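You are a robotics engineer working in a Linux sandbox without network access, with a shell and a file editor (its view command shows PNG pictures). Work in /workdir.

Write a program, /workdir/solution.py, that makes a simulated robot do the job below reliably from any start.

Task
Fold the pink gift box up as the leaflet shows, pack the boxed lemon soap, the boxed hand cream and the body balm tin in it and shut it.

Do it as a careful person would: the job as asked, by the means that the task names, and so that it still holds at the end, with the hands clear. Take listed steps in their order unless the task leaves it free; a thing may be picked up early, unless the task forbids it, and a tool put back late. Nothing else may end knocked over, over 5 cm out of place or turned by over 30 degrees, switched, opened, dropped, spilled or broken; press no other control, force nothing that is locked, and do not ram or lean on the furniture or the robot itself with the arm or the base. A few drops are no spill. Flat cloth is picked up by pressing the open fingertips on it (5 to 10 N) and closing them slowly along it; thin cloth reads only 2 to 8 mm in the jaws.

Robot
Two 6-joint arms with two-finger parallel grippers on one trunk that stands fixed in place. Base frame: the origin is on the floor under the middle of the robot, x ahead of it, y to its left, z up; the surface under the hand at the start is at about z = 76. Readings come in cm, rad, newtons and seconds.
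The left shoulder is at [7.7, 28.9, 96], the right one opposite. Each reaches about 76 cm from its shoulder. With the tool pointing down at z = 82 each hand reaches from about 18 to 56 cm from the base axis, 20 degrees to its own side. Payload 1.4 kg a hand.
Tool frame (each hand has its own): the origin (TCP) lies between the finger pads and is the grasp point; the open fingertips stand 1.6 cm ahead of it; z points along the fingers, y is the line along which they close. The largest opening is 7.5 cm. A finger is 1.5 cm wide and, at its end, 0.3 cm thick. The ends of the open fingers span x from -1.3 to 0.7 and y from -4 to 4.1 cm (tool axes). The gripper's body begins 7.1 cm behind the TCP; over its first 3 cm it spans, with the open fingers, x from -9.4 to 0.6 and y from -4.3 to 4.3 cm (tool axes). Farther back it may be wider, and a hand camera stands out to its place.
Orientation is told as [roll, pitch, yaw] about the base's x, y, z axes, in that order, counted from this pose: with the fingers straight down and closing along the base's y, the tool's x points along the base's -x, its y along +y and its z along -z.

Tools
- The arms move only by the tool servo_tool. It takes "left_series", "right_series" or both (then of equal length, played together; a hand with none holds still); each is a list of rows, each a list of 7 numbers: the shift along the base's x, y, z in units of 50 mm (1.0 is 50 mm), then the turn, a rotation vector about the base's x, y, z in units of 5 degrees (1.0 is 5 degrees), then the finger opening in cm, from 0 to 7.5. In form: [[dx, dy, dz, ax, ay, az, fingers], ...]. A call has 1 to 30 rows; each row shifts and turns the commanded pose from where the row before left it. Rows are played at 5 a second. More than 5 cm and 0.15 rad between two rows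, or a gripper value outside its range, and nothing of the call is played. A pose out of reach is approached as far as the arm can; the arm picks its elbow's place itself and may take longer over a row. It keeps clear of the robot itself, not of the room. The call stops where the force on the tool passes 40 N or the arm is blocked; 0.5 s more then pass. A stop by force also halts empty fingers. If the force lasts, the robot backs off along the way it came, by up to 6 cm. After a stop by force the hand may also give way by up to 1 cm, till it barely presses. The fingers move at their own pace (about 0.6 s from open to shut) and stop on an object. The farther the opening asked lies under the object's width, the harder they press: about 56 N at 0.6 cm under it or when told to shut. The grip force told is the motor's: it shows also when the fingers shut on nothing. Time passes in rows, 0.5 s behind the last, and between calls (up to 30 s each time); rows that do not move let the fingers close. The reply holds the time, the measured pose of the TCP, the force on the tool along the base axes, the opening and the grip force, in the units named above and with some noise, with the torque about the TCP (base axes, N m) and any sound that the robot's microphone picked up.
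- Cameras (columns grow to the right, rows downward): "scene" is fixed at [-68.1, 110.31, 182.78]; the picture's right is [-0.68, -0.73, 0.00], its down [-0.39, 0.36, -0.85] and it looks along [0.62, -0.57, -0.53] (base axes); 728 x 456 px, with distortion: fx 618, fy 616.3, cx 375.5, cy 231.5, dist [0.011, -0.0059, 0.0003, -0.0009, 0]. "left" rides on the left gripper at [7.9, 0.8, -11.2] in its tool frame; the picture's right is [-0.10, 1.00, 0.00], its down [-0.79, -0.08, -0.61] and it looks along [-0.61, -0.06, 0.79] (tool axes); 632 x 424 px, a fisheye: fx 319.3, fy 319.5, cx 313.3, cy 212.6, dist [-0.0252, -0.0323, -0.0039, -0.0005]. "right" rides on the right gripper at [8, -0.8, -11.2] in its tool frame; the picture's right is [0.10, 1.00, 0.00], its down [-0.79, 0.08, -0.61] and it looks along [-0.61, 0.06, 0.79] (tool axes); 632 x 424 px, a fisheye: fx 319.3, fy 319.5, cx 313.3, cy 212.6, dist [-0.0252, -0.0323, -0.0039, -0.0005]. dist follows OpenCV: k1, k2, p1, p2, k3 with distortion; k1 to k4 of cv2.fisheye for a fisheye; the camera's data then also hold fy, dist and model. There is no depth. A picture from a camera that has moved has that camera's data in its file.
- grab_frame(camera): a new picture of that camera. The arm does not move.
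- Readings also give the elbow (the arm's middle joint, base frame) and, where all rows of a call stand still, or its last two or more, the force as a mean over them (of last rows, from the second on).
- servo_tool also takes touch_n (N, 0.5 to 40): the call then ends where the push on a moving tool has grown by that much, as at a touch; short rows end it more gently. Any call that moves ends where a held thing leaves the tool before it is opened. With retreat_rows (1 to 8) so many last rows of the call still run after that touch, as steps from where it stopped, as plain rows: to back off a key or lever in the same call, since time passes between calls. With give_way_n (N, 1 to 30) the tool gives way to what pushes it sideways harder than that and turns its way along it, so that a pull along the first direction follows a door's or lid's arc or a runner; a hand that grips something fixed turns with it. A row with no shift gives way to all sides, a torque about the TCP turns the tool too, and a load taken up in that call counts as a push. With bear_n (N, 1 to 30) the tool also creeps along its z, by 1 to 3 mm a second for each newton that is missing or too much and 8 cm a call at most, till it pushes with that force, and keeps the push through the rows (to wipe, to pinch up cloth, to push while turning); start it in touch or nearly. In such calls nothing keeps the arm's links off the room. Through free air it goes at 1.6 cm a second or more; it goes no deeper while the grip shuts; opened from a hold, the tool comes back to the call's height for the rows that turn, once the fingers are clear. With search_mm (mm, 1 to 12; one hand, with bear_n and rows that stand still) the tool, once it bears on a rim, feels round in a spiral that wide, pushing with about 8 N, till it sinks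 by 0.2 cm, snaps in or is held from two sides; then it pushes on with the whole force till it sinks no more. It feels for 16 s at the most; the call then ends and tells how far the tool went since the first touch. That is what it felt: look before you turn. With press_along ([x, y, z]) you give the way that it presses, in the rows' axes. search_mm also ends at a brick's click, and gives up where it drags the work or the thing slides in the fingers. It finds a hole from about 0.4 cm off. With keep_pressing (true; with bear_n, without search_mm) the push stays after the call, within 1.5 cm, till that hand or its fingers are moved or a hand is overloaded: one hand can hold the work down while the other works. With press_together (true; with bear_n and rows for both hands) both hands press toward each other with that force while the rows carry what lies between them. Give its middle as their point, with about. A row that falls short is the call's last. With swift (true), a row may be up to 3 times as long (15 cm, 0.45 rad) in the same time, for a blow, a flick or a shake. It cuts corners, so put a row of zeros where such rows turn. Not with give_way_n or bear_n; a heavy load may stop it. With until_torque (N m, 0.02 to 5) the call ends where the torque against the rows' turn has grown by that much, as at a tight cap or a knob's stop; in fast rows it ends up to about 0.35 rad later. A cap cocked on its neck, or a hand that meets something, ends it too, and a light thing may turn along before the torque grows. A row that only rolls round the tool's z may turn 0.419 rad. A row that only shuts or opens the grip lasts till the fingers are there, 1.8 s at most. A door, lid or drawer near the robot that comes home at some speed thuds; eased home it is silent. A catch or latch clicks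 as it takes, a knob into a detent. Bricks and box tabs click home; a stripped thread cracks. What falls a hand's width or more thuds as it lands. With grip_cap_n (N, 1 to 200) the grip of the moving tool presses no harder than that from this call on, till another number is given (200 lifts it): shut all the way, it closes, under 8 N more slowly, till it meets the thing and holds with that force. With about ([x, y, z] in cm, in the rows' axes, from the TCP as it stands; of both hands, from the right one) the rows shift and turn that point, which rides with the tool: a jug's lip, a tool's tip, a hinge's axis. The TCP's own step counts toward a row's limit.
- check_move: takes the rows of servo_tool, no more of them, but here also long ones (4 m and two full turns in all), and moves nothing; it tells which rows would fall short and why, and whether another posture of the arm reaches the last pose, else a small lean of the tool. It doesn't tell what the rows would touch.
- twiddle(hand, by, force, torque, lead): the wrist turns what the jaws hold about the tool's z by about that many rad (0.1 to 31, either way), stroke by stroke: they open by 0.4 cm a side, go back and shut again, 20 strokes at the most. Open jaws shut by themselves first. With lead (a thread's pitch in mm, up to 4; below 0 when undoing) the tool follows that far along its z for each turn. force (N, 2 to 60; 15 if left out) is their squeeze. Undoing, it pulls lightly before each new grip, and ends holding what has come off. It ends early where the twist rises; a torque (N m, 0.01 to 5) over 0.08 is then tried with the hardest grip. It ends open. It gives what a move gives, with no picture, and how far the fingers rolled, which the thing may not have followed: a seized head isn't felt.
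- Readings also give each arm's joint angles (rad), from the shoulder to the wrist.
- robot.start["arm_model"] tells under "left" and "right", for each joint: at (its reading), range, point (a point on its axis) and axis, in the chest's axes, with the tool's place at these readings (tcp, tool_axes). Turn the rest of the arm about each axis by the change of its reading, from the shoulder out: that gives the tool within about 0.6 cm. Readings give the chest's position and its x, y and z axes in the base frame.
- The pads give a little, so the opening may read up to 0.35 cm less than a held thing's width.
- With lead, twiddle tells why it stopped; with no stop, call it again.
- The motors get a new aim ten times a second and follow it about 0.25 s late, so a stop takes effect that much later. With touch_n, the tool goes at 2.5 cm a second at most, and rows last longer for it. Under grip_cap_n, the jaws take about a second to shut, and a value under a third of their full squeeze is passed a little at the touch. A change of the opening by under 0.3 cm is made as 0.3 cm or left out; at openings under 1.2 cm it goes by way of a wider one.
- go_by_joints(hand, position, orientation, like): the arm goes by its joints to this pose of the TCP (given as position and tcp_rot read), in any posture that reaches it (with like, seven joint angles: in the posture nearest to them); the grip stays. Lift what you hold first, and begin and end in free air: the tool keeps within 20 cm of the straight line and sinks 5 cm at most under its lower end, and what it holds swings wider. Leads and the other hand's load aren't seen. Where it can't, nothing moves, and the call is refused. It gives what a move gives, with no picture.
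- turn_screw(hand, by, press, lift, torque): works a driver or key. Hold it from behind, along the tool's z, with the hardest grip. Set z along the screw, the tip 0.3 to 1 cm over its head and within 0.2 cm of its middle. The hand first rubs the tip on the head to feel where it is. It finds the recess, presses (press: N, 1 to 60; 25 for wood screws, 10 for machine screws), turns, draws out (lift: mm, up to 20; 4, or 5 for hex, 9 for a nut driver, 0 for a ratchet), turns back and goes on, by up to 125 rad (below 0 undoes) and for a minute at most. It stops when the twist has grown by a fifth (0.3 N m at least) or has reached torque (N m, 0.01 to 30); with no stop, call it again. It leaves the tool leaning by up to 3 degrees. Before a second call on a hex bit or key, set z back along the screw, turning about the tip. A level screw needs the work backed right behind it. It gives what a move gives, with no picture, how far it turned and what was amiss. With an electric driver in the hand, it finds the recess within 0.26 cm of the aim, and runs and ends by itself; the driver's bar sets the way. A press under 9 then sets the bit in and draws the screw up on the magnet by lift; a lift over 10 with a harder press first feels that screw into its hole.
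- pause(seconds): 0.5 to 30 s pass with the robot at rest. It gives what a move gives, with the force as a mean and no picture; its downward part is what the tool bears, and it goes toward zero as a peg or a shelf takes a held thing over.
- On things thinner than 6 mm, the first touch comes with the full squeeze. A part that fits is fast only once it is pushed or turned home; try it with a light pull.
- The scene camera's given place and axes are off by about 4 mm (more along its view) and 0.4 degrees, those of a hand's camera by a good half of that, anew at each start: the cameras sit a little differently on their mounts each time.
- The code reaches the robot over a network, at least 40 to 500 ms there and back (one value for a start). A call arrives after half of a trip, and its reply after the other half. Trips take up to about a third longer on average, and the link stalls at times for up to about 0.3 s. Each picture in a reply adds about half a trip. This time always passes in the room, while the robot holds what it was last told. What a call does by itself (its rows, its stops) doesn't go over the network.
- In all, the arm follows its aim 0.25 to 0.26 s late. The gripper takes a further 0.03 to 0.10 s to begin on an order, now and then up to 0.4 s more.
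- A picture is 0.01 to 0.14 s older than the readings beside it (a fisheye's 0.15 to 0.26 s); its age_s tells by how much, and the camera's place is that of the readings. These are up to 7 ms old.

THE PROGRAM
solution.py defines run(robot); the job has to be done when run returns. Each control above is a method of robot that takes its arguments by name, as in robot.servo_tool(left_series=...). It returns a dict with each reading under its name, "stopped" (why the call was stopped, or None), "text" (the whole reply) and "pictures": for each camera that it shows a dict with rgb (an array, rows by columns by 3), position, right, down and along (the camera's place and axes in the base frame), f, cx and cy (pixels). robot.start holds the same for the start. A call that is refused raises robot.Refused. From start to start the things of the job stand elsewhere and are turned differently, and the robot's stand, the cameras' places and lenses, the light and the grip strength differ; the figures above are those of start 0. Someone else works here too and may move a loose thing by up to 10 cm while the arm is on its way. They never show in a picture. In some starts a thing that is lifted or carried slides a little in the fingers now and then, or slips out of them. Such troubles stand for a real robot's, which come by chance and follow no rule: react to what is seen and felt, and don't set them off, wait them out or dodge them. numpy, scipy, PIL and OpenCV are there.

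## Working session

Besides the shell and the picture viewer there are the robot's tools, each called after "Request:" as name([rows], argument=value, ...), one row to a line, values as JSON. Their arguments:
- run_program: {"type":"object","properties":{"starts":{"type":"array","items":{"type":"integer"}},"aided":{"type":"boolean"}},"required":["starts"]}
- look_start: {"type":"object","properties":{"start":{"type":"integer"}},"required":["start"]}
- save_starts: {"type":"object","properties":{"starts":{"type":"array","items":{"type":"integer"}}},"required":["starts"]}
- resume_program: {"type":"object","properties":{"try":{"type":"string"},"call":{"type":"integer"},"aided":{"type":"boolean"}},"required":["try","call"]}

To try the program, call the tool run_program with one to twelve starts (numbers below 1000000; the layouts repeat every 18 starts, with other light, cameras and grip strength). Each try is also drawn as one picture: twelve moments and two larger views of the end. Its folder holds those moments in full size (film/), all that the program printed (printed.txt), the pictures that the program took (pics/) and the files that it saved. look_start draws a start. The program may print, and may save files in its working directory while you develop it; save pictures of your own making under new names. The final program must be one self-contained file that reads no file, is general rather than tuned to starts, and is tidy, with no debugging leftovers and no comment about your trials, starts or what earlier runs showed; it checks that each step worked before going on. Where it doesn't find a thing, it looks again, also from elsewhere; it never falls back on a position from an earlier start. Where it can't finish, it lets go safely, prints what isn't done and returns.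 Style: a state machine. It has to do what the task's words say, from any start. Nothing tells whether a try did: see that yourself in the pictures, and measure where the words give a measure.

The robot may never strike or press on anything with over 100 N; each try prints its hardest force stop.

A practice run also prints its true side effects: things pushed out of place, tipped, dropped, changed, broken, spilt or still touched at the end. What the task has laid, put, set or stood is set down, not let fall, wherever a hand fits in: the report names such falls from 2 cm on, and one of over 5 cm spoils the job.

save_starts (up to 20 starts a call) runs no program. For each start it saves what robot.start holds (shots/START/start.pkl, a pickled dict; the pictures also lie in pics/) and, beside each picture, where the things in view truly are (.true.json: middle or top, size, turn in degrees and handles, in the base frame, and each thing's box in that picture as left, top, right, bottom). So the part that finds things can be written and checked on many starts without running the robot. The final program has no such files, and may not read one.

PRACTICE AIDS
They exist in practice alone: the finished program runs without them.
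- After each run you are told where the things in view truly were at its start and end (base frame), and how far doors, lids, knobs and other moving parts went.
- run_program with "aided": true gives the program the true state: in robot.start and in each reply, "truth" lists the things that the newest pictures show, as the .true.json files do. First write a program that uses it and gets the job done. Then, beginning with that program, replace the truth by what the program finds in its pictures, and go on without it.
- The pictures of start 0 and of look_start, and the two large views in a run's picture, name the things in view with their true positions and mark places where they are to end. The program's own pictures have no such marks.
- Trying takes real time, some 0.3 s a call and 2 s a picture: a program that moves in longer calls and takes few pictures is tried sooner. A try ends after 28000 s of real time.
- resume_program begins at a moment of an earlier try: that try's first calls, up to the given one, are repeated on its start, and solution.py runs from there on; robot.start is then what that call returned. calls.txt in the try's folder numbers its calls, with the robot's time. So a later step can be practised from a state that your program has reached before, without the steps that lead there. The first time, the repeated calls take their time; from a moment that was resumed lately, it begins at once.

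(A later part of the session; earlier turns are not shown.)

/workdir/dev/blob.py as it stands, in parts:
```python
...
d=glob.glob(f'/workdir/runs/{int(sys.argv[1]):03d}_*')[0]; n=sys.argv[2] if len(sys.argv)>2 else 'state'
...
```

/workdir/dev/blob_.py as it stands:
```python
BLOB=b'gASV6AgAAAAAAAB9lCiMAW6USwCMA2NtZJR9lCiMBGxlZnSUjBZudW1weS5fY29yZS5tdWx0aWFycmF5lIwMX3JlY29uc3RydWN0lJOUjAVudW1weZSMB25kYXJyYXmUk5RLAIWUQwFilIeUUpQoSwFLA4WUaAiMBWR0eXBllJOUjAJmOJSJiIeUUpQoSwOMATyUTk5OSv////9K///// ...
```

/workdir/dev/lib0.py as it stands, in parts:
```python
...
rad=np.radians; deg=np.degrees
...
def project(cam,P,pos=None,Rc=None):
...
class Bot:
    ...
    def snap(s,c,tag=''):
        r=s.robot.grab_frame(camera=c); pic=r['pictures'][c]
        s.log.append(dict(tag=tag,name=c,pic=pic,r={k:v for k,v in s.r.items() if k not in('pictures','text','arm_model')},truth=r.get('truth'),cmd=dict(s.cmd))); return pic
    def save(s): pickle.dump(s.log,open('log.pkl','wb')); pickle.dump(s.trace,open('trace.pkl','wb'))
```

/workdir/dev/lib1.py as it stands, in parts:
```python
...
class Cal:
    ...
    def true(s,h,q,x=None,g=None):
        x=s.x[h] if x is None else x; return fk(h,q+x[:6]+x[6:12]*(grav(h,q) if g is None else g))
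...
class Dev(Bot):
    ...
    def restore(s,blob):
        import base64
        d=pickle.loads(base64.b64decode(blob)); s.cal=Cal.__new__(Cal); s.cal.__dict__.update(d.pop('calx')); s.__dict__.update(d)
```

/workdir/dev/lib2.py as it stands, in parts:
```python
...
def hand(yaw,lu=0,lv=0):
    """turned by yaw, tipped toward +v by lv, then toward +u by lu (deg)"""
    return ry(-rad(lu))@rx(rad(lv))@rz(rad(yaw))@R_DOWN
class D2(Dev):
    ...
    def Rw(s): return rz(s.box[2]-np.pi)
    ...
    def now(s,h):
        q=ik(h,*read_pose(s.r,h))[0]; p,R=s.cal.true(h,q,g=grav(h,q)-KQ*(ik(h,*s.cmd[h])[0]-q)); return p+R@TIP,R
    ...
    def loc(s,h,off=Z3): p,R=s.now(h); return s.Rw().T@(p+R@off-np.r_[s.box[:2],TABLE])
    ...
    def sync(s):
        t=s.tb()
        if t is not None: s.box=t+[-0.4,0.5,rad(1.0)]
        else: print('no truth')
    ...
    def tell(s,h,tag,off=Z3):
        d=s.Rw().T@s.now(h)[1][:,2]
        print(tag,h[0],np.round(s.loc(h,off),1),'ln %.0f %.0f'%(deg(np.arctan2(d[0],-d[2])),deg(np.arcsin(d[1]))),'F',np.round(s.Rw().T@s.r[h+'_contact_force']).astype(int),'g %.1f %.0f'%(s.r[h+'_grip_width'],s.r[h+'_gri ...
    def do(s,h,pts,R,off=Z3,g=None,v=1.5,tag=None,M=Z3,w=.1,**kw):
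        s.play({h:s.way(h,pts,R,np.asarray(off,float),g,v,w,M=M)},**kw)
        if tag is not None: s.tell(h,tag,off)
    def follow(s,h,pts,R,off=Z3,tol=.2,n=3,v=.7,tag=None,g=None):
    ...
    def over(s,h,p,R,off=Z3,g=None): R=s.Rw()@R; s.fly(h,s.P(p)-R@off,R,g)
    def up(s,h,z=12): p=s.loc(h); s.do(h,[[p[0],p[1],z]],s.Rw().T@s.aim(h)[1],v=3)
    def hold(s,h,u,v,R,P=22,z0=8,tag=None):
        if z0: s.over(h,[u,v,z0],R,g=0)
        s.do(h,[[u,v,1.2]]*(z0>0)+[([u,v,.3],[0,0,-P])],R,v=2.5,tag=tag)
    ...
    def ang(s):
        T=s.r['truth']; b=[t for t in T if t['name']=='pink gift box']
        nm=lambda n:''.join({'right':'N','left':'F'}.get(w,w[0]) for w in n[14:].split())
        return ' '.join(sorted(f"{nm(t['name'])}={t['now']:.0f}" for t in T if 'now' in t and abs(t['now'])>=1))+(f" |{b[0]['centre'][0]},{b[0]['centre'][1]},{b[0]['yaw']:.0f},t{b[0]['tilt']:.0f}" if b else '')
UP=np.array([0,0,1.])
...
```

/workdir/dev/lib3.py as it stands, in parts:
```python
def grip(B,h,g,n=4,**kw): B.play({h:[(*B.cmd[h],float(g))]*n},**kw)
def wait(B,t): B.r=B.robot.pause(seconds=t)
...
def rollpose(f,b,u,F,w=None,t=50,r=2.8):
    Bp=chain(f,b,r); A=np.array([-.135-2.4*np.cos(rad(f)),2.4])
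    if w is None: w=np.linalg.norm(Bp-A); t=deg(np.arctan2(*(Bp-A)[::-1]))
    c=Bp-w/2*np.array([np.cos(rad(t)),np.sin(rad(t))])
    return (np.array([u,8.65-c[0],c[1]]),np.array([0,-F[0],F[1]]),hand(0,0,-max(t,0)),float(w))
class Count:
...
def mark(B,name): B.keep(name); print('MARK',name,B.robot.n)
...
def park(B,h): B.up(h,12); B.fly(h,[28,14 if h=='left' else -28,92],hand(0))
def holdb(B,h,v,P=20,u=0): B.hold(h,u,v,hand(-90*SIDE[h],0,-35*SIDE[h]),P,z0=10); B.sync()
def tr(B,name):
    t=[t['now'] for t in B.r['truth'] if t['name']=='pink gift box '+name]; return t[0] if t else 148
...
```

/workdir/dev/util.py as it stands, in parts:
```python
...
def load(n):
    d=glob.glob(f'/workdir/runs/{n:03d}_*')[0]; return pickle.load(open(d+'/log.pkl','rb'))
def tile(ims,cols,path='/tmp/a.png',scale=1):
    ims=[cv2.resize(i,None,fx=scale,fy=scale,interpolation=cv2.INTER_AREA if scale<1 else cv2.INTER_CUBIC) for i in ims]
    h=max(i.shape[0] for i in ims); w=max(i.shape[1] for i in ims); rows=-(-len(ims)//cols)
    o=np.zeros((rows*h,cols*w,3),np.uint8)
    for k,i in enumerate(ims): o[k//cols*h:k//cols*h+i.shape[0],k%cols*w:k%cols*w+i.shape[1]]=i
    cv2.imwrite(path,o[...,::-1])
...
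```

Request:
resume_program(try="022_start5", call=180, aided=true)

```text
start 5: the program ran to its end; ended at 622 s after 101 calls; force stops 0; side effects: none; picture: runs/039_start5/film.png
truly, at the start (base frame, cm): pink gift box middle [35.7, -5.3, 76.1], turned -178.0 degrees; boxed lemon soap middle [58.9, 0.0, 78.3], turned -98.0 degrees; pink gift box inside top [35.7, -5.4, 76.3], turned -178.0 degrees; boxed hand cream middle [56.5, -13.8, 78.3], turned -98.0 degrees; body balm tin middle [54.4, -26.2, 78.2], turned -100.0 degrees; pink gift box right front ear middle [23.5, 5.5, 76.1], turned to -0.0 degrees (shut 90.0, open 0.0); pink gift box back wall middle [36.2, -16.5, 76.1], turned to -0.0 degrees (shut 90.0, open 0.0); pink gift box lid middle [36.6, -27.2, 76.1], turned to 0.0 degrees (shut 90.0, open 0.0); pink gift box front wall middle [35.2, 6.0, 76.1], turned to -0.0 degrees (shut 90.0, open 0.0); pink gift box wall top middle [35.1, 8.8, 76.1], turned to -0.0 degrees (shut 90.0, open 0.0); pink gift box right side middle [24.0, -5.8, 76.1], turned to 0.0 degrees (shut 90.0, open 0.0); pink gift box right lid wing middle [26.0, -28.0, 76.1], turned to 0.0 degrees (shut 90.0, open 0.0); pink gift box right back ear middle [24.5, -16.9, 76.1], turned to 0.0 degrees (shut 90.0, open 0.0); pink gift box inner wall middle [35.0, 11.7, 76.1], turned to -0.0 degrees (shut 90.0, open 0.0); pink gift box left lid wing middle [47.3, -27.0, 76.1], turned to 0.0 degrees (shut 90.0, open 0.0); pink gift box left back ear middle [47.9, -15.9, 76.1], turned to 0.0 degrees (shut 90.0, open 0.0)
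truly, at the end (base frame, cm): pink gift box middle [33.3, -9.2, 76.2], turned -179.0 degrees; boxed lemon soap middle [58.9, 0.0, 78.3], turned -98.0 degrees; pink gift box inside top [33.3, -9.4, 76.3], turned -179.0 degrees; boxed hand cream middle [56.5, -13.8, 78.3], turned -98.0 degrees; body balm tin middle [54.4, -26.2, 78.2], turned -100.0 degrees; pink gift box inner wall middle [33.1, 7.7, 76.7], turned to 9.2 degrees (shut 90.0, open 0.0); pink gift box wall top middle [33.1, 4.9, 76.2], turned to 3.0 degrees (shut 90.0, open 0.0); pink gift box front wall middle [33.2, 2.0, 76.2], turned to -0.0 degrees (shut 90.0, open 0.0); pink gift box right front ear middle [26.7, -0.4, 78.9], turned to 78.9 degrees (shut 90.0, open 0.0); pink gift box left front ear middle [39.7, -0.3, 78.9], turned to 79.4 degrees (shut 90.0, open 0.0); pink gift box right back ear middle [26.8, -18.1, 78.9], turned to 79.2 degrees (shut 90.0, open 0.0); pink gift box lid middle [33.5, -31.1, 76.1], turned to -0.0 degrees (shut 90.0, open 0.0); pink gift box right lid wing middle [22.8, -31.6, 76.2], turned to 0.2 degrees (shut 90.0, open 0.0); pink gift box right side middle [23.9, -9.3, 78.7], turned to 85.4 degrees (shut 90.0, open 0.0); pink gift box back wall middle [33.4, -20.4, 76.1], turned to 0.0 degrees (shut 90.0, open 0.0); pink gift box left side middle [42.7, -9.1, 78.7], turned to 85.0 degrees (shut 90.0, open 0.0)
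truly, parts that move: pink gift box right front ear turns from 90 (shut) to 0 (open) degrees: -0 at the start, -25.3 to 140.6 on the way, 78.9 at the end; pink gift box back wall turns from 90 (shut) to 0 (open) degrees: -0 at the start, -1.5 to 0.5 on the way, 0 at the end; pink gift box lid turns from 90 (shut) to 0 (open) degrees: 0 at the start, -0.4 to 0.3 on the way, -0 at the end; pink gift box front wall turns from 90 (shut) to 0 (open) degrees: -0 at the start, -1.4 to 1 on the way, -0 at the end; pink gift box wall top turns from 90 (shut) to 0 (open) degrees: -0 at the start, -0 to 15.6 on the way, 3 at the end; pink gift box right side turns from 90 (shut) to 0 (open) degrees: 0 at the start, 0 to 145.4 on the way, 85.4 at the end; pink gift box right lid wing turns from 90 (shut) to 0 (open) degrees: 0 at the start, 0 to 0.2 on the way, 0.2 at the end; pink gift box right back ear turns from 90 (shut) to 0 (open) degrees: 0 at the start, -25.3 to 141.1 on the way, 79.2 at the end
 [-8.9  2.2  2.7] ln 1 0 F [ 1 -1  2] g 0.2 57 Ffe=-2 Fs=84 Nbe=-10 Nfe=-10 Ns=89 |38.0,-6.1,174,t0
moved2 l [-9.2  2.   3. ] ln 0 0 F [-1  3  0] g 0.2 57 Ffe=-2 Fs=84 Nbe=-10 Nfe=-10 Ns=89 |33.5,-10.4,179,t0
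MARK s1 209
shut l [-6.9 12.3  3.5] ln 0 -0 F [-2  2  2] g 0.2 57 Fbe=-2 Nbe=-10 Nfe=30 Ns=89 |33.4,-10.3,180,t1
end l [-6.2  4.1  3.6] ln 1 -1 F [-2 -2 -1] g 0.2 57 Fbe=-2 Nbe=-10 Nfe=140 Ns=87 |33.4,-10.3,180,t0
free l [-4.8  9.5  8.5] ln -1 1 F [ 0  0 -1] g 3.0 0 Fbe=-2 Nbe=-10 Nfe=79 Ns=85 |33.4,-10.3,180,t0
shut l [ 9.3 12.9  2.5] ln -0 1 F [ 2 -3  0] g 0.2 57 Fbe=-2 Fs=90 Nbe=-10 Ns=85 |33.4,-10.3,180,t0
end l [6.1 4.4 2.5] ln -1 -1 F [-1 -2 -1] g 0.2 57 Fbe=-2 Ffe=141 Fs=90 Nbe=-10 Nfe=79 |33.3,-10.3,-180,t0
free l [4.5 9.3 8.3] ln -1 0 F [-1  0 -1] g 3.0 0 Fbe=-2 Ffe=79 Fs=85 Nbe=-10 Nfe=79 |33.3,-10.3,-180,t0
shut r [ -7.1 -12.    3.5] ln 0 1 F [-2  0  0] g 0.2 57 Ffe=79 Fs=85 Nbe=30 Nfe=79 Ns=89 wt=1 |33.3,-10.4,-180,t0
end r [-6.7 -5.6  3.5] ln -1 -2 F [ 1 -2  1] g 0.2 57 Fbe=-2 Ffe=79 Fs=85 Nbe=141 Nfe=79 Ns=90 wt=1 |33.3,-10.4,-179,t0
free r [-5.1 -9.2  9. ] ln -1 -0 F [ 1  0 -1] g 3.0 0 Fbe=-2 Ffe=79 Fs=85 Nbe=80 Nfe=79 Ns=86 wt=1 |33.3,-10.4,-179,t0
shut r [  9.2 -12.8   2.8] ln -0 -0 F [ 2  1 -1] g 0.2 57 Fbe=-1 Ffe=79 Fs=90 Nbe=80 Nfe=79 fw=-1 wt=2 |33.3,-10.4,-179,t0
end r [ 6.6 -5.3  3. ] ln 0 -1 F [ 3 -1  0] g 0.2 56 Fbe=141 Ffe=79 Fs=90 Nbe=80 Nfe=79 Ns=86 bw=-2 fw=1 wt=2 |33.3,-10.4,-179,t1
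free r [ 4.3 -9.5  8.8] ln -1 -1 F [-1  0 -1] g 3.0 0 Fbe=80 Ffe=79 Fs=85 Nbe=80 Nfe=79 Ns=86 wt=2 |33.3,-10.4,-180,t0
MARK s2 261
shut l [-1.6 13.1  0.3] ln -1 -2 F [-1 -1 23] g 6.1 8 Ffe=79 Fs=85 Nbe=79 Nfe=79 Ns=86 |33.2,-9.6,-179,t0
14 l [-1.6 13.2  0.4] ln -1 13 F [-1  1 22] g 5.8 8 Ffe=79 Fs=85 Nbe=79 Nfe=79 Ns=86 iw=9 wt=10 |33.2,-9.6,-179,t0
28 l [-1.6 14.   0.5] ln -1 28 F [-2  1 23] g 5.1 12 Ffe=86 Fs=86 Nbe=79 Nfe=79 Ns=86 iw=18 wt=16 |33.2,-9.6,-179,t0
off l [-1.3 13.4  5.6] ln -1 29 F [ 0 -1 -2] g 7.5 0 Ffe=79 Fs=85 Nbe=79 Nfe=79 Ns=86 iw=5 wt=3 |33.2,-9.7,-179,t0
shut l [-1.9 13.2  0.3] ln -1 -2 F [-1 -2 24] g 6.1 7 Ffe=79 Fs=85 Nbe=79 Nfe=79 Ns=85 iw=5 wt=3 |33.2,-9.0,-179,t0
15 l [-1.8 13.3  0.4] ln -1 14 F [-1 -1 23] g 5.8 7 Ffe=79 Fs=85 Nbe=79 Nfe=79 Ns=85 iw=15 wt=12 |33.2,-9.0,-179,t0
28 l [-1.8 14.   0.5] ln -1 28 F [ 1  0 24] g 5.0 9 Ffe=86 Fs=86 Nbe=79 Nfe=79 Ns=85 iw=25 wt=16 |33.3,-9.1,-179,t0
off l [-1.5 13.4  5.5] ln -1 29 F [ 2 -3 -1] g 7.5 0 Ffe=79 Fs=85 Nbe=79 Nfe=79 Ns=85 iw=9 wt=3 |33.3,-9.2,-179,t0
MARK s3 281
```

```bash
cd /workdir/dev
cat > lib4.py <<'E'
def dirv(a): return np.array([0,np.cos(rad(a)),np.sin(rad(a))])
def iwpt(f,b,r,u=0,k=.55): return np.array([u,8.65,.135])+5.1*dirv(f)+.7*dirv(f+min(k*b,45+b/4))+r*dirv(f+b)
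def fork(f,b,u,zA=3.6,r=3.,Mb=22,Mf=20):
    A=np.array([u,8.65,.135])+zA*dirv(f)+.2*dirv(f-90); Bp=iwpt(f,b,r,u)+.135*dirv(f+b-90); d=Bp-A; w=np.linalg.norm(d); t=deg(np.arctan2(d[2],-d[1]))
    Fb=Mb/(r+.4)*dirv(f+b+90); Fa=max(0,Mf-np.cross(Bp-[u,8.65,.135],Fb)[0])/zA*dirv(f+90); c=(A+Bp)/2
    return c,Fa+Fb,hand(0,0,-t),float(w),(np.cross(A-c,Fa)+np.cross(Bp-c,Fb))/100
def track(B,h,c,F,R,w,M=Z3,tag=None,gain=.6,v=.5):
    b=getattr(B,'bias',Z3); B.do(h,[(c+b,F,R,w)],None,M=M,v=v,w=.06); e=c-B.loc(h); B.bias=b+gain*e*[0,1,1]
    if tag is not None: print(tag,'e',np.round(e[1:],1),'t%.0f/%.0f'%(deg(np.arcsin(R[1,2])),deg(np.arcsin((B.Rw().T@B.now(h)[1])[1,2]))),'w%.1f/%.1f'%(w,B.r[h+'_grip_width']),' '.join(x for x in B.ang().split() if 'be=' not in x))
def prefold(B,h,u=-2):
    R=hand(0,0,-50); A=lambda w:np.array([0,w/2,0])*np.sign(R[1,1]); B.over(h,[u,22,5],R,A(2.5),2.5); holdb(B,'right',-2)
    B.follow(h,[[u,20.5,.45]],R,A(2.5),v=2)
    B.do(h,[([u,19.2,.25],[0,-1,-1]),([u,18,.25],[0,-3,-1])],R,A(2.5),v=.5,tag='under')
    B.do(h,[(iwpt(f,b,2.5,u)-.135*dirv(f+b+90),3*dirv(f+b+90)) for f,b in ((5,18),(20,20))],R,A(2.5),v=.6,tag='raised')
    B.do(h,[(iwpt(20,20,2.5,u),2*dirv(130),R,0.)],R,v=.3); grip(B,h,0,2); B.tell(h,'pinched'); park(B,'right')
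    T=lambda f,b:(iwpt(f,b,2.5,u),Z3,hand(0,0,f+b-90)); M=np.array([.22,0,0])
    B.do(h,[T(f,b) for f,b in ((30,30),(40,45),(50,60))],None,M=M,tag='110')
    B.do(h,[T(f,b) for f,b in ((55,80),(58,102))],None,M=M,tag='160'); wait(B,4)
    B.do(h,[T(f,b) for f,b in ((50,88),(42,72),(34,60))],None); grip(B,h,3); B.up(h,12); B.sync(); B.tell(h,'free')
def approach(B,h,u,f0,w=7.5):
    R=hand(0,0,-50); A=np.array([0,w/2,0])*np.sign(R[1,1]); Q=lambda f,r:np.array([u,8.65,.135])+r*dirv(f)+.2*dirv(f-90)
    p=Q(f0-8,4); B.over(h,p+7*dirv(40)+2*UP,R,A,w); B.do(h,[p+3*dirv(30),p],R,A,v=1)
    B.do(h,[(Q(f,3.8),F*dirv(f+90)) for f,F in ((f0+10,3),(60,5),(72,5.5))],R,A,v=.6,tag='72')
    for f in (80,86,86): B.follow(h,[Q(f,3.6)],R,A,n=0,tag='f%d'%f)
E
cat > e23.py <<'E'
def run(robot):
    B=D2(Count(robot,281)); B.restore(BLOB); h='left'; u=-2
    prefold(B,h); holdb(B,'right',-3); mark(B,'s4'); u=-1
    f0=tr(B,'front wall'); b0=tr(B,'wall top')+tr(B,'inner wall'); f0,b0=(33,60) if f0==148 else (f0,b0)
    approach(B,h,u,f0)
    c,F,R,w,M=fork(85,b0-5,u,Mb=0); A=c-w/2*R[:,1]*-np.sign(R[1,1]); track(B,h,c,F,R,w,M,'land')
    for b in (70,80,90,100,110,120,132,144,156,168):
        track(B,h,*fork(85,b,u,Mb=22*np.clip((b-b0)/45,0,1)),b)
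    B.snap('right')
    B.do(h,[([u,8.35,2.6],[0,-3,-4],hand(0),0.)],None,v=.4,w=.06); grip(B,h,0,2); B.tell(h,'shut'); print(B.r['text'][-200:]); B.snap('right'); B.snap(h); mark(B,'s5'); B.save()
E
python3 blob.py 39 s3; ./mk.sh lib0.py lib1.py lib2.py lib3.py lib4.py blob_.py e23.py && python3 mock.py; cut -c1-100 /tmp/mock.out | tail -18
```

```text
built
REACH left [-2.    9.7   6.77] [ 52.75  61.85  47.63  94.33 108.25  58.53] -0.12051833691440228
REACH left [-2.    9.7   6.77] [ 53.89  71.5   31.38 105.81 110.27  61.01] -0.31983652441160926
REACH left [-2.    9.7   6.77] [ 54.91  82.    13.59 118.16 112.07  63.54] -0.5343383051369384
REACH left [-2.    9.7   6.77] [ 55.83  83.86  13.59 121.49 113.66  66.14] -0.5913815160081612
REACH left [-2.    8.72  5.95] [ 56.6   85.87  13.6  124.78 115.07  68.74] -0.6479172651789207
mock ok 36 calls
80 e [-0.7  1.2] t-41/-41 w4.5/4.5 
90 e [-1.1  1.4] t-34/-32 w4.3/4.3 
100 e [-1.3  1.2] t-27/-23 w4.0/4.0 
110 e [-0.5  0.5] t-19/-15 w3.8/3.8 
120 e [ 0.6 -0.2] t-12/-9 w3.5/3.5 
132 e [ 1.3 -0.5] t-1/-2 w3.2/3.2 
144 e [ 1.4 -0.4] t10/7 w2.9/2.9 
156 e [ 1.  -0.2] t21/18 w2.5/2.5 
REACH left [-1.    9.61  4.16] [ 52.63  65.74  44.8   85.43 104.51  58.01] -0.04837758911063217
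REACH left [-1.    9.61  4.16] [ 53.04  69.28  38.89  90.22 105.8   59.02] -0.1295933109455354
REACH left [-1.    9.61  4.16] [ 53.43  73.68  31.32  95.86 107.04  60.07] -0.2258183636153066
REACH left [-1.    9.61  4.16] [ 53.8   82.38  15.   106.   108.23  61.15] -0.40046891897981096
168 e [ 0.2 -0.1] t35/31 w2.1/2.1 
REACH left [-1, 8.35, 2.6] [ 53.31  72.3   34.25  93.86 106.82  59.79] -0.19048391678496168
REACH left [-1, 8.35, 2.6] [ 52.78  67.33  43.11  87.02 105.33  58.47] -0.07294468954497324
shut l [-0.6  6.6  1.9] ln 1 -3 F [0 0 0] g 0.0 0 
time
MARK s5 321!!MOCK reach 12 left [30.57  0.4  84.57] [ 52.75  61.85  47.63  94.33 108.25  58.53] -0.11043004228604358
!!MOCK reach 12 left [30.55  0.   84.44] [ 53.89  71.5   31.38 105.81 110.27  61.01] -0.31080805031790115
!!MOCK reach 12 left [29.96  0.41 84.16] [ 54.91  81.82  13.94 117.98 112.07  63.54] -0.5232186127267968
!!MOCK reach 12 left [29.08  1.32 83.85] [ 55.83  83.7   13.93 121.32 113.66  66.14] -0.5814068906992786
!!MOCK reach 12 left [28.3   2.24 83.56] [ 56.6   85.71  13.92 124.61 115.07  68.74] -0.6388723627115005
!!MOCK reach 12 left [27.58  3.13 83.37] [ 57.27  87.77  13.92 127.98 116.28  71.4 ] -0.6975861858559074
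!!MOCK reach 12 left [26.91  4.   83.28] [ 57.86  89.86  13.91 131.4  117.3   74.11] -0.7574153022039058
!!MOCK reach 12 left [26.29  4.82 83.27] [ 58.36  91.97  13.9  134.89 118.13  76.86] -0.8182096130419878
!!MOCK reach 12 left [25.73  5.57 83.34] [ 58.78  94.11  13.9  138.42 118.77  79.64] -0.8798049443217688
!!MOCK reach 13 left [26.2   5.01 83.38] [ 58.39  92.32  13.93 135.77 118.3   77.55] -0.833666694779645
!!MOCK reach 13 left [26.69  4.4  83.38] [ 57.98  90.63  13.95 133.05 117.72  75.48] -0.7861608578283668
!!MOCK reach 13 left [27.2   3.76 83.35] [ 57.53  89.04  13.98 130.27 117.01  73.43] -0.737652080107416
!!MOCK reach 13 left [27.73  3.06 83.3 ] [ 57.07  87.55  14.01 127.44 116.18  71.41] -0.6883087493743107
!!MOCK reach 13 left [28.29  2.33 83.25] [ 56.58  86.16  14.04 124.58 115.23  69.43] -0.6382886311036748
!!MOCK reach 13 left [28.87  1.55 83.19] [ 56.07  84.86  14.07 121.68 114.15  67.5 ] -0.5877357813940027
!!MOCK reach 13 left [29.72  0.66 83.42] [ 55.22  83.07  14.08 118.4  112.7   64.94] -0.5305390669909387
!!MOCK reach 13 left [30.63 -0.23 83.76] [ 54.26  80.93  14.87 114.8  111.06  62.43] -0.4675964328681643
!!MOCK reach 13 left [30.67  0.14 83.89] [ 53.21  66.03  41.99  97.8  109.21  59.96] -0.17094974731522816
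!!MOCK reach 13 left [30.71  0.54 84.01] [ 52.04  58.54  54.09  88.57 107.16  57.55] -0.009756677513176992
!!MOCK reach 34 left [31.96 -3.01 80.93] [ 53.04  69.28  38.89  90.22 105.8   59.02] -0.03855078478827556
!!MOCK reach 34 left [31.9  -2.84 80.84] [ 53.43  73.68  31.32  95.86 107.04  60.07] -0.13706358021158271
!!MOCK reach 34 left [31.82 -2.66 80.75] [ 53.8   82.38  15.   106.   108.23  61.15] -0.3139976285909083
!!MOCK reach 35 left [31.89 -2.78 80.69] [ 53.31  72.3   34.25  93.86 106.82  59.79] -0.10214958168368637
```

```bash
cd /workdir/dev; python3 - <<'E'
s=open('lib4.py').read()
s=s[:s.index('def prefold')]
s=s.replace("d=Bp-A; w=","""
    if Bp[2]<A[2]: A=np.array([u,8.65,.135])+(Bp[2]-.135)*dirv(f)+.2*dirv(f-90); zA=Bp[2]-.135
    d=Bp-A; w=""")
s+='''def prefold(B,h,u=-1.5):
    R=hand(0,0,-50); Rh=hand(90,0,36); B.over(h,[u,22,5],R,g=0); B.hold('right',0,10.,Rh,22,z0=10); B.sync()
    B.follow(h,[[u,20.5,.45]],R,v=2)
    B.do(h,[([u,19.2,.25],[0,-1,-1]),([u,18,.25],[0,-3,-1])],R,v=.5,tag='under')
    P=lambda f,b,F,r=3.2:rollpose(f,b,u,F,0,50,r)
    B.do(h,[P(2,30,(3,4),3.7),P(3,50,(4,4),3.5),P(3,70,(6,3)),P(3,90,(7,0)),P(3,118,(7,-3))],R,v=.8,tag=115); wait(B,4)
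    B.do(h,[P(0,90,(0,0)),P(0,60,(0,0)),P(0,35,(0,0)),[u,19,2]],R,v=.8,tag='free')
    B.do('right',[[0,10.,1.2],[0,-2,1.2]],Rh,v=2.5); B.hold('right',0,-2,Rh,22,z0=0); B.sync()
def approach(B,h,u,w=7.5):
    R=hand(0,0,-50); A=np.array([0,w/2,0])*np.sign(R[1,1]); Q=lambda f,r,F:([u,8.65+r*np.cos(rad(f))+.2*np.sin(rad(f)),max(.25,.13+r*np.sin(rad(f))-.2*np.cos(rad(f)))],F*dirv(f+90))
    B.do(h,[[u,21,2.5]],R,A,g=0); B.do(h,[[u,21,2.5]],R,A,g=w); grip(B,h,w); B.follow(h,[[u,16.5,.5]],R,A,v=1.5)
    B.do(h,[([u,14.4,.25],[0,-4,-1])],R,A,v=.7,tag='in')
    B.do(h,[(Q(8,5.5,0)[0],[0,-5,4]),(Q(20,5.2,0)[0],[0,-5,4])],R,A,v=.4,tag=20)
    B.do(h,[Q(35,4.6,5),Q(50,4.2,5),Q(70,3.8,5.5)],R,A,v=.6,tag='70')
    for f in (78,84,86): B.follow(h,[Q(f,3.6,0)[0]],R,A,n=0,tag='f%d'%f)
'''
open('lib4.py','w').write(s)
E
cat > e23.py <<'E'
def run(robot):
    B=D2(Count(robot,281)); B.restore(BLOB); h='left'
    prefold(B,h); mark(B,'s4'); u=-1
    b0=tr(B,'wall top')+tr(B,'inner wall'); b0=60 if b0>200 else b0
    approach(B,h,u); mark(B,'s5')
    track(B,h,*fork(85,b0-5,u,Mb=0),'land')
    for b in (70,80,90,100,110,120,132,144,156,168):
        track(B,h,*fork(85,b,u,r=np.interp(b,[120,168],[3,2.8]),Mb=22*np.clip((b-b0)/45,0,1)),b)
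    B.snap('right')
    B.do(h,[([u,8.35,2.4],[0,-3,-4],hand(0),0.)],None,v=.4,w=.06); grip(B,h,0,2); B.tell(h,'shut'); print(B.r['text'][-200:]); B.snap('right'); B.snap(h); mark(B,'s6'); B.save()
E
./mk.sh lib0.py lib1.py lib2.py lib3.py lib4.py blob_.py e23.py && python3 mock.py 2>&1 | cut -c1-150 | head; cut -c1-100 /tmp/mock.out | tail -16
```

```text
built
REACH gap right [0, 10.0, 0.3] [10.95  0.36]
mock ok 32 calls
f860 l [-1.   9.1  3.7] ln -0 -50 F [0 0 0] g 7.5 0 
MARK s5 301
land e [ 1.3 -1.6] t-58/-62 w4.9/4.9 
70 e [0.2 0.3] t-48/-50 w4.7/4.7 
80 e [-0.7  1.2] t-41/-41 w4.5/4.5 
90 e [-1.1  1.4] t-34/-32 w4.3/4.3 
100 e [-1.3  1.2] t-27/-23 w4.0/4.0 
110 e [-0.5  0.5] t-19/-15 w3.8/3.8 
120 e [ 0.6 -0.2] t-12/-9 w3.5/3.5 
132 e [ 1.3 -0.4] t-2/-2 w3.2/3.2 
144 e [ 1.8 -0.7] t-1/-4 w2.7/2.7 
156 e [ 2.4 -1.1] t-1/-8 w2.2/2.2 
168 e [ 2.4 -1.3] t-1/-11 w1.6/1.6 
shut l [-0.6  6.6  1.7] ln 1 -3 F [0 0 0] g 0.0 0 
time
MARK s6 317
```

```bash
cd /workdir/dev; sed -i "s/B.hold('right',0,10.,Rh,22,z0=10)/B.hold('right',0,10.3,Rh,20,z0=10)/" lib4.py; ./mk.sh lib0.py lib1.py lib2.py lib3.py lib4.py blob_.py e23.py && python3 mock.py 2>&1 | cut -c1-150 | head -3
```

```text
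built
REACH gap right [0, 10.3, 0.3] [10.06  0.33]
mock ok 32 calls
```

Request:
resume_program(try="039_start5", call=281, aided=true)

```text
start 5: the program ran to its end; ended at 675 s after 27 calls; force stops 0; side effects: gb box is still touched; gb box front is still touched; gb box inner is still touched; picture: runs/040_start5/film.png
truly, at the start (base frame, cm): pink gift box middle [35.7, -5.3, 76.1], turned -178.0 degrees; boxed lemon soap middle [58.9, 0.0, 78.3], turned -98.0 degrees; pink gift box inside top [35.7, -5.4, 76.3], turned -178.0 degrees; boxed hand cream middle [56.5, -13.8, 78.3], turned -98.0 degrees; body balm tin middle [54.4, -26.2, 78.2], turned -100.0 degrees; pink gift box right front ear middle [23.5, 5.5, 76.1], turned to -0.0 degrees (shut 90.0, open 0.0); pink gift box back wall middle [36.2, -16.5, 76.1], turned to -0.0 degrees (shut 90.0, open 0.0); pink gift box lid middle [36.6, -27.2, 76.1], turned to 0.0 degrees (shut 90.0, open 0.0); pink gift box front wall middle [35.2, 6.0, 76.1], turned to -0.0 degrees (shut 90.0, open 0.0); pink gift box wall top middle [35.1, 8.8, 76.1], turned to -0.0 degrees (shut 90.0, open 0.0); pink gift box right side middle [24.0, -5.8, 76.1], turned to 0.0 degrees (shut 90.0, open 0.0); pink gift box right lid wing middle [26.0, -28.0, 76.1], turned to 0.0 degrees (shut 90.0, open 0.0); pink gift box right back ear middle [24.5, -16.9, 76.1], turned to 0.0 degrees (shut 90.0, open 0.0); pink gift box inner wall middle [35.0, 11.7, 76.1], turned to -0.0 degrees (shut 90.0, open 0.0); pink gift box left lid wing middle [47.3, -27.0, 76.1], turned to 0.0 degrees (shut 90.0, open 0.0); pink gift box left back ear middle [47.9, -15.9, 76.1], turned to 0.0 degrees (shut 90.0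, open 0.0)
truly, at the end (base frame, cm): pink gift box middle [33.3, -9.3, 76.1], turned -179.0 degrees; boxed lemon soap middle [58.9, 0.0, 78.3], turned -98.0 degrees; pink gift box inside top [33.3, -9.4, 76.3], turned -179.0 degrees; boxed hand cream middle [56.5, -13.8, 78.3], turned -98.0 degrees; body balm tin middle [54.4, -26.2, 78.2], turned -100.0 degrees; pink gift box inner wall middle [33.2, 1.8, 84.1], turned to -3.2 degrees (shut 90.0, open 0.0); pink gift box wall top middle [33.2, 0.6, 81.5], turned to -8.9 degrees (shut 90.0, open 0.0); pink gift box front wall middle [33.2, -0.1, 78.7], turned to 77.7 degrees (shut 90.0, open 0.0); pink gift box right front ear middle [26.5, -0.9, 79.1], turned to 86.9 degrees (shut 90.0, open 0.0); pink gift box back wall middle [33.4, -20.5, 76.1], turned to 0.1 degrees (shut 90.0, open 0.0); pink gift box right back ear middle [26.6, -18.2, 79.1], turned to 79.2 degrees (shut 90.0, open 0.0); pink gift box left front ear middle [39.9, -0.7, 79.1], turned to 86.9 degrees (shut 90.0, open 0.0); pink gift box left back ear middle [40.2, -18.1, 79.1], turned to 79.1 degrees (shut 90.0, open 0.0); pink gift box right side middle [23.7, -9.4, 78.7], turned to 80.9 degrees (shut 90.0, open 0.0); pink gift box left side middle [42.9, -9.2, 78.7], turned to 80.8 degrees (shut 90.0, open 0.0); pink gift box lid middle [33.5, -31.2, 76.2], turned to -0.1 degrees (shut 90.0, open 0.0)
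truly, parts that move: pink gift box right front ear turns from 90 (shut) to 0 (open) degrees: -0 at the start, -25.3 to 140.6 on the way, 86.9 at the end; pink gift box back wall turns from 90 (shut) to 0 (open) degrees: -0 at the start, -1.6 to 0.5 on the way, 0.1 at the end; pink gift box lid turns from 90 (shut) to 0 (open) degrees: 0 at the start, -0.4 to 0.3 on the way, -0.1 at the end; pink gift box front wall turns from 90 (shut) to 0 (open) degrees: -0 at the start, -1.4 to 81.5 on the way, 77.7 at the end; pink gift box wall top turns from 90 (shut) to 0 (open) degrees: -0 at the start, -8.9 to 15.6 on the way, -8.9 at the end; pink gift box right side turns from 90 (shut) to 0 (open) degrees: 0 at the start, 0 to 145.4 on the way, 80.9 at the end; pink gift box right lid wing turns from 90 (shut) to 0 (open) degrees: 0 at the start, 0 to 0.2 on the way, 0.2 at the end; pink gift box right back ear turns from 90 (shut) to 0 (open) degrees: 0 at the start, -25.3 to 141.1 on the way, 79.2 at the end
TEXT the left forearm leant on something, up to 9 N
REACH gap right [0, 10.3, 0.3] [10.06  0.33]
TEXT the left forearm leant on something, up to 10 N
TEXT the left forearm leant on something, up to 6 N
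under l [-1.3 18.2  0.4] ln -0 -51 F [-1  2  0] g 0.0 40 Fbe=79 Ffe=79 Fs=85 Nbe=79 Nfe=79 Ns=85 iw=11 wt=5 |33.3,-9.2,-179,t0
115 l [-1.3 13.2  3. ] ln 1 -48 F [-1  6  0] g 0.0 40 Fbe=79 Ffe=79 Fs=85 Nbe=79 Nfe=79 Ns=85 fw=33 iw=14 wt=10 |33.3,-9.2,-179,t0
free l [-1.  19.2  1.9] ln 0 -50 F [-1  0  1] g 0.0 40 Fbe=79 Ffe=79 Fs=85 Nbe=79 Nfe=79 Ns=85 bw=-2 fw=8 iw=12 wt=6 |33.3,-9.2,-179,t1
MARK s4 294
in l [-0.7 14.   0.7] ln -0 -52 F [-1  1  1] g 7.5 0 Fbe=79 Ffe=79 Fs=85 Nbe=79 Nfe=79 Ns=85 fw=14 iw=12 wt=5 |33.3,-9.3,-179,t0
20 l [-0.5 12.6  2.6] ln -2 -54 F [ 1  2 -3] g 7.5 1 Fbe=79 Ffe=79 Fs=85 Nbe=79 Nfe=79 Ns=85 fw=33 iw=12 wt=6 |33.3,-9.3,-179,t0
70 l [-0.7  9.7  4.4] ln -2 -53 F [-1  5  0] g 7.5 1 Fbe=79 Ffe=86 Fs=81 Nbe=79 Nfe=86 Ns=81 fw=73 iw=12 wt=5 |33.3,-9.3,-179,t0
f780 l [-0.8  9.2  4.2] ln -0 -51 F [ 1  2 -1] g 7.5 1 Fbe=79 Ffe=87 Fs=81 Nbe=79 Nfe=87 Ns=81 fw=78 iw=12 wt=5 |33.3,-9.3,-179,t0
f840 l [-0.8  9.1  4.1] ln 1 -50 F [0 4 2] g 7.5 1 Fbe=79 Ffe=87 Fs=81 Nbe=79 Nfe=87 Ns=81 fw=79 iw=12 wt=5 |33.3,-9.3,-179,t0
f860 l [-0.8  8.9  4. ] ln 1 -51 F [0 3 1] g 7.5 1 Fbe=79 Ffe=88 Fs=81 Nbe=79 Nfe=88 Ns=81 fw=82 iw=12 wt=5 |33.3,-9.3,-179,t0
MARK s5 307
REACH left [-1.    9.    6.31] [ 23.72  52.88 136.69 -88.38  25.94  76.62] 0.05503501911801001
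REACH left [-1.    9.    6.31] [ 23.21  57.68 135.35 -98.82  25.03  82.92] -0.13005964064072795
TEXT left hand out of reach, approached as far as the arm can: row 12 (row 12: joint 4 at its end (1 is at the shoulder); short by 0.3 cm and 0.052 rad)
STOP None
```

```bash
cd /workdir; ls runs/040_start5/film; python3 -c "
import json,glob
for s in range(18):
    T=json.load(open(f'shots/{s}/pics/000_scene.true.json'))['things']
    names={t['name']:t for t in T}
    print(s,[(n,t.get('centre'),t.get('size')) for n,t in names.items() if not n.startswith(('pink','boxed','body'))])
" | cut -c1-200 | head -20; cat dev/top.py
```

```text
00_387s.png
01_408s.png
02_431s.png
03_454s.png
04_478s.png
05_503s.png
06_531s.png
07_560s.png
08_591s.png
09_624s.png
10_658s.png
11_675s.png
0 []
1 []
2 []
3 []
4 []
5 []
6 []
7 []
8 []
9 []
10 []
11 []
12 []
13 []
14 []
15 []
16 [('gift box leaflet', [45.3, 37.7, 89.3], [42.0, 19.3, 26.5])]
17 []
from util import *
ims=[]
for s in range(18):
    st=pickle.load(open(f'/workdir/shots/{s}/start.pkl','rb'))
    X,Y=np.meshgrid(np.arange(80,0,-0.33),np.arange(55,-65,-0.33),indexing='ij'); P=np.stack([X,Y,0*X+76],-1); out=None
    for c in ('scene','left','right'):
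        pic=st['pictures'][c]; uv=project(pic,P).astype(np.float32); im=cv2.remap(pic['rgb'],uv[...,0],uv[...,1],cv2.INTER_LINEAR)
        if out is None: out=im
        else:
            pos,Rc=cam_pose(pic); front=((P-pos)@Rc)[...,2]>3
            ok=front&(im.mean(2)>55); dark=out.mean(2)<70; near=np.hypot(X-pos[0]-12,Y-pos[1])<30; m=ok&(dark|near); out[m]=im[m]
    for x in (20,40,60): cv2.line(out,(0,int((80-x)/.33)),(8,int((80-x)/.33)),(255,0,0))
    w=np.array([33,0])+OUTLINE*-1; cv2.polylines(out,[np.c_[(55-w[:,1])/.33,(80-w[:,0])/.33].astype(np.int32)],True,(0,0,255))
    cv2.putText(out,str(s),(5,20),0,.7,(255,255,0),2); ims.append(out)
tile(ims,4)
```

View /workdir/runs/040_start5/film.png

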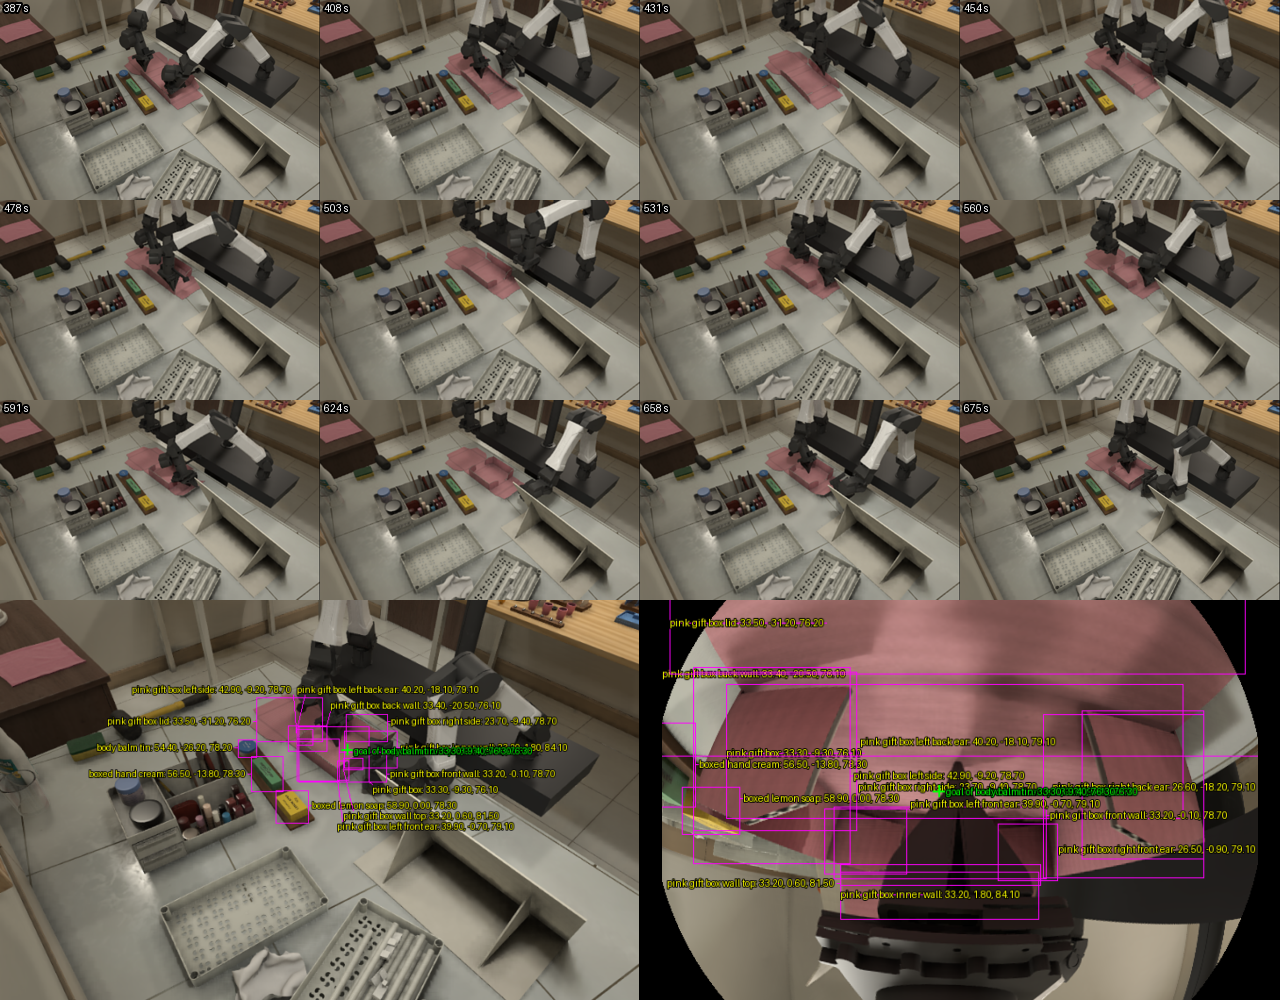

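```bash
cd /workdir; python3 -c "
import json,glob
for s in range(18):
    o={}
    for f in glob.glob(f'shots/{s}/pics/*.true.json'):
        for t in json.load(open(f))['things']:
            if not t['name'].startswith(('pink','boxed','body')): o[t['name']]=(t.get('centre'),t.get('size'),t.get('yaw'))
    print(s,o)
" | cut -c1-250; cd dev; cat > leaf.py <<'E'
from util import *
ims=[]
for s in range(18):
    st=pickle.load(open(f'/workdir/shots/{s}/start.pkl','rb')); pic=st['pictures']['scene']; im=pic['rgb'].copy()
    for y in (10,20,30):
        uv=project(pic,np.array([[x,y,76] for x in (20,30,40,50)])).astype(int); cv2.polylines(im,[uv],False,(0,0,255))
    for x in (20,30,40,50):
        uv=project(pic,np.array([[x,y,76] for y in (10,20,30)])).astype(int); cv2.polylines(im,[uv],False,(255,0,0))
    c=project(pic,np.array([38,25,82])).astype(int); im=im[max(0,c[1]-110):c[1]+110,c[0]-130:c[0]+130].copy(); cv2.putText(im,str(s),(5,20),0,.7,(255,255,0),2); ims.append(im)
tile(ims,6)
E
python3 leaf.py
```

```text
0 {}
1 {}
2 {}
3 {}
4 {}
5 {}
6 {}
7 {}
8 {}
9 {}
10 {}
11 {}
12 {}
13 {}
14 {}
15 {}
16 {'gift box leaflet': ([45.3, 37.7, 89.3], [42.0, 19.3, 26.5], -85.0)}
17 {}
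```

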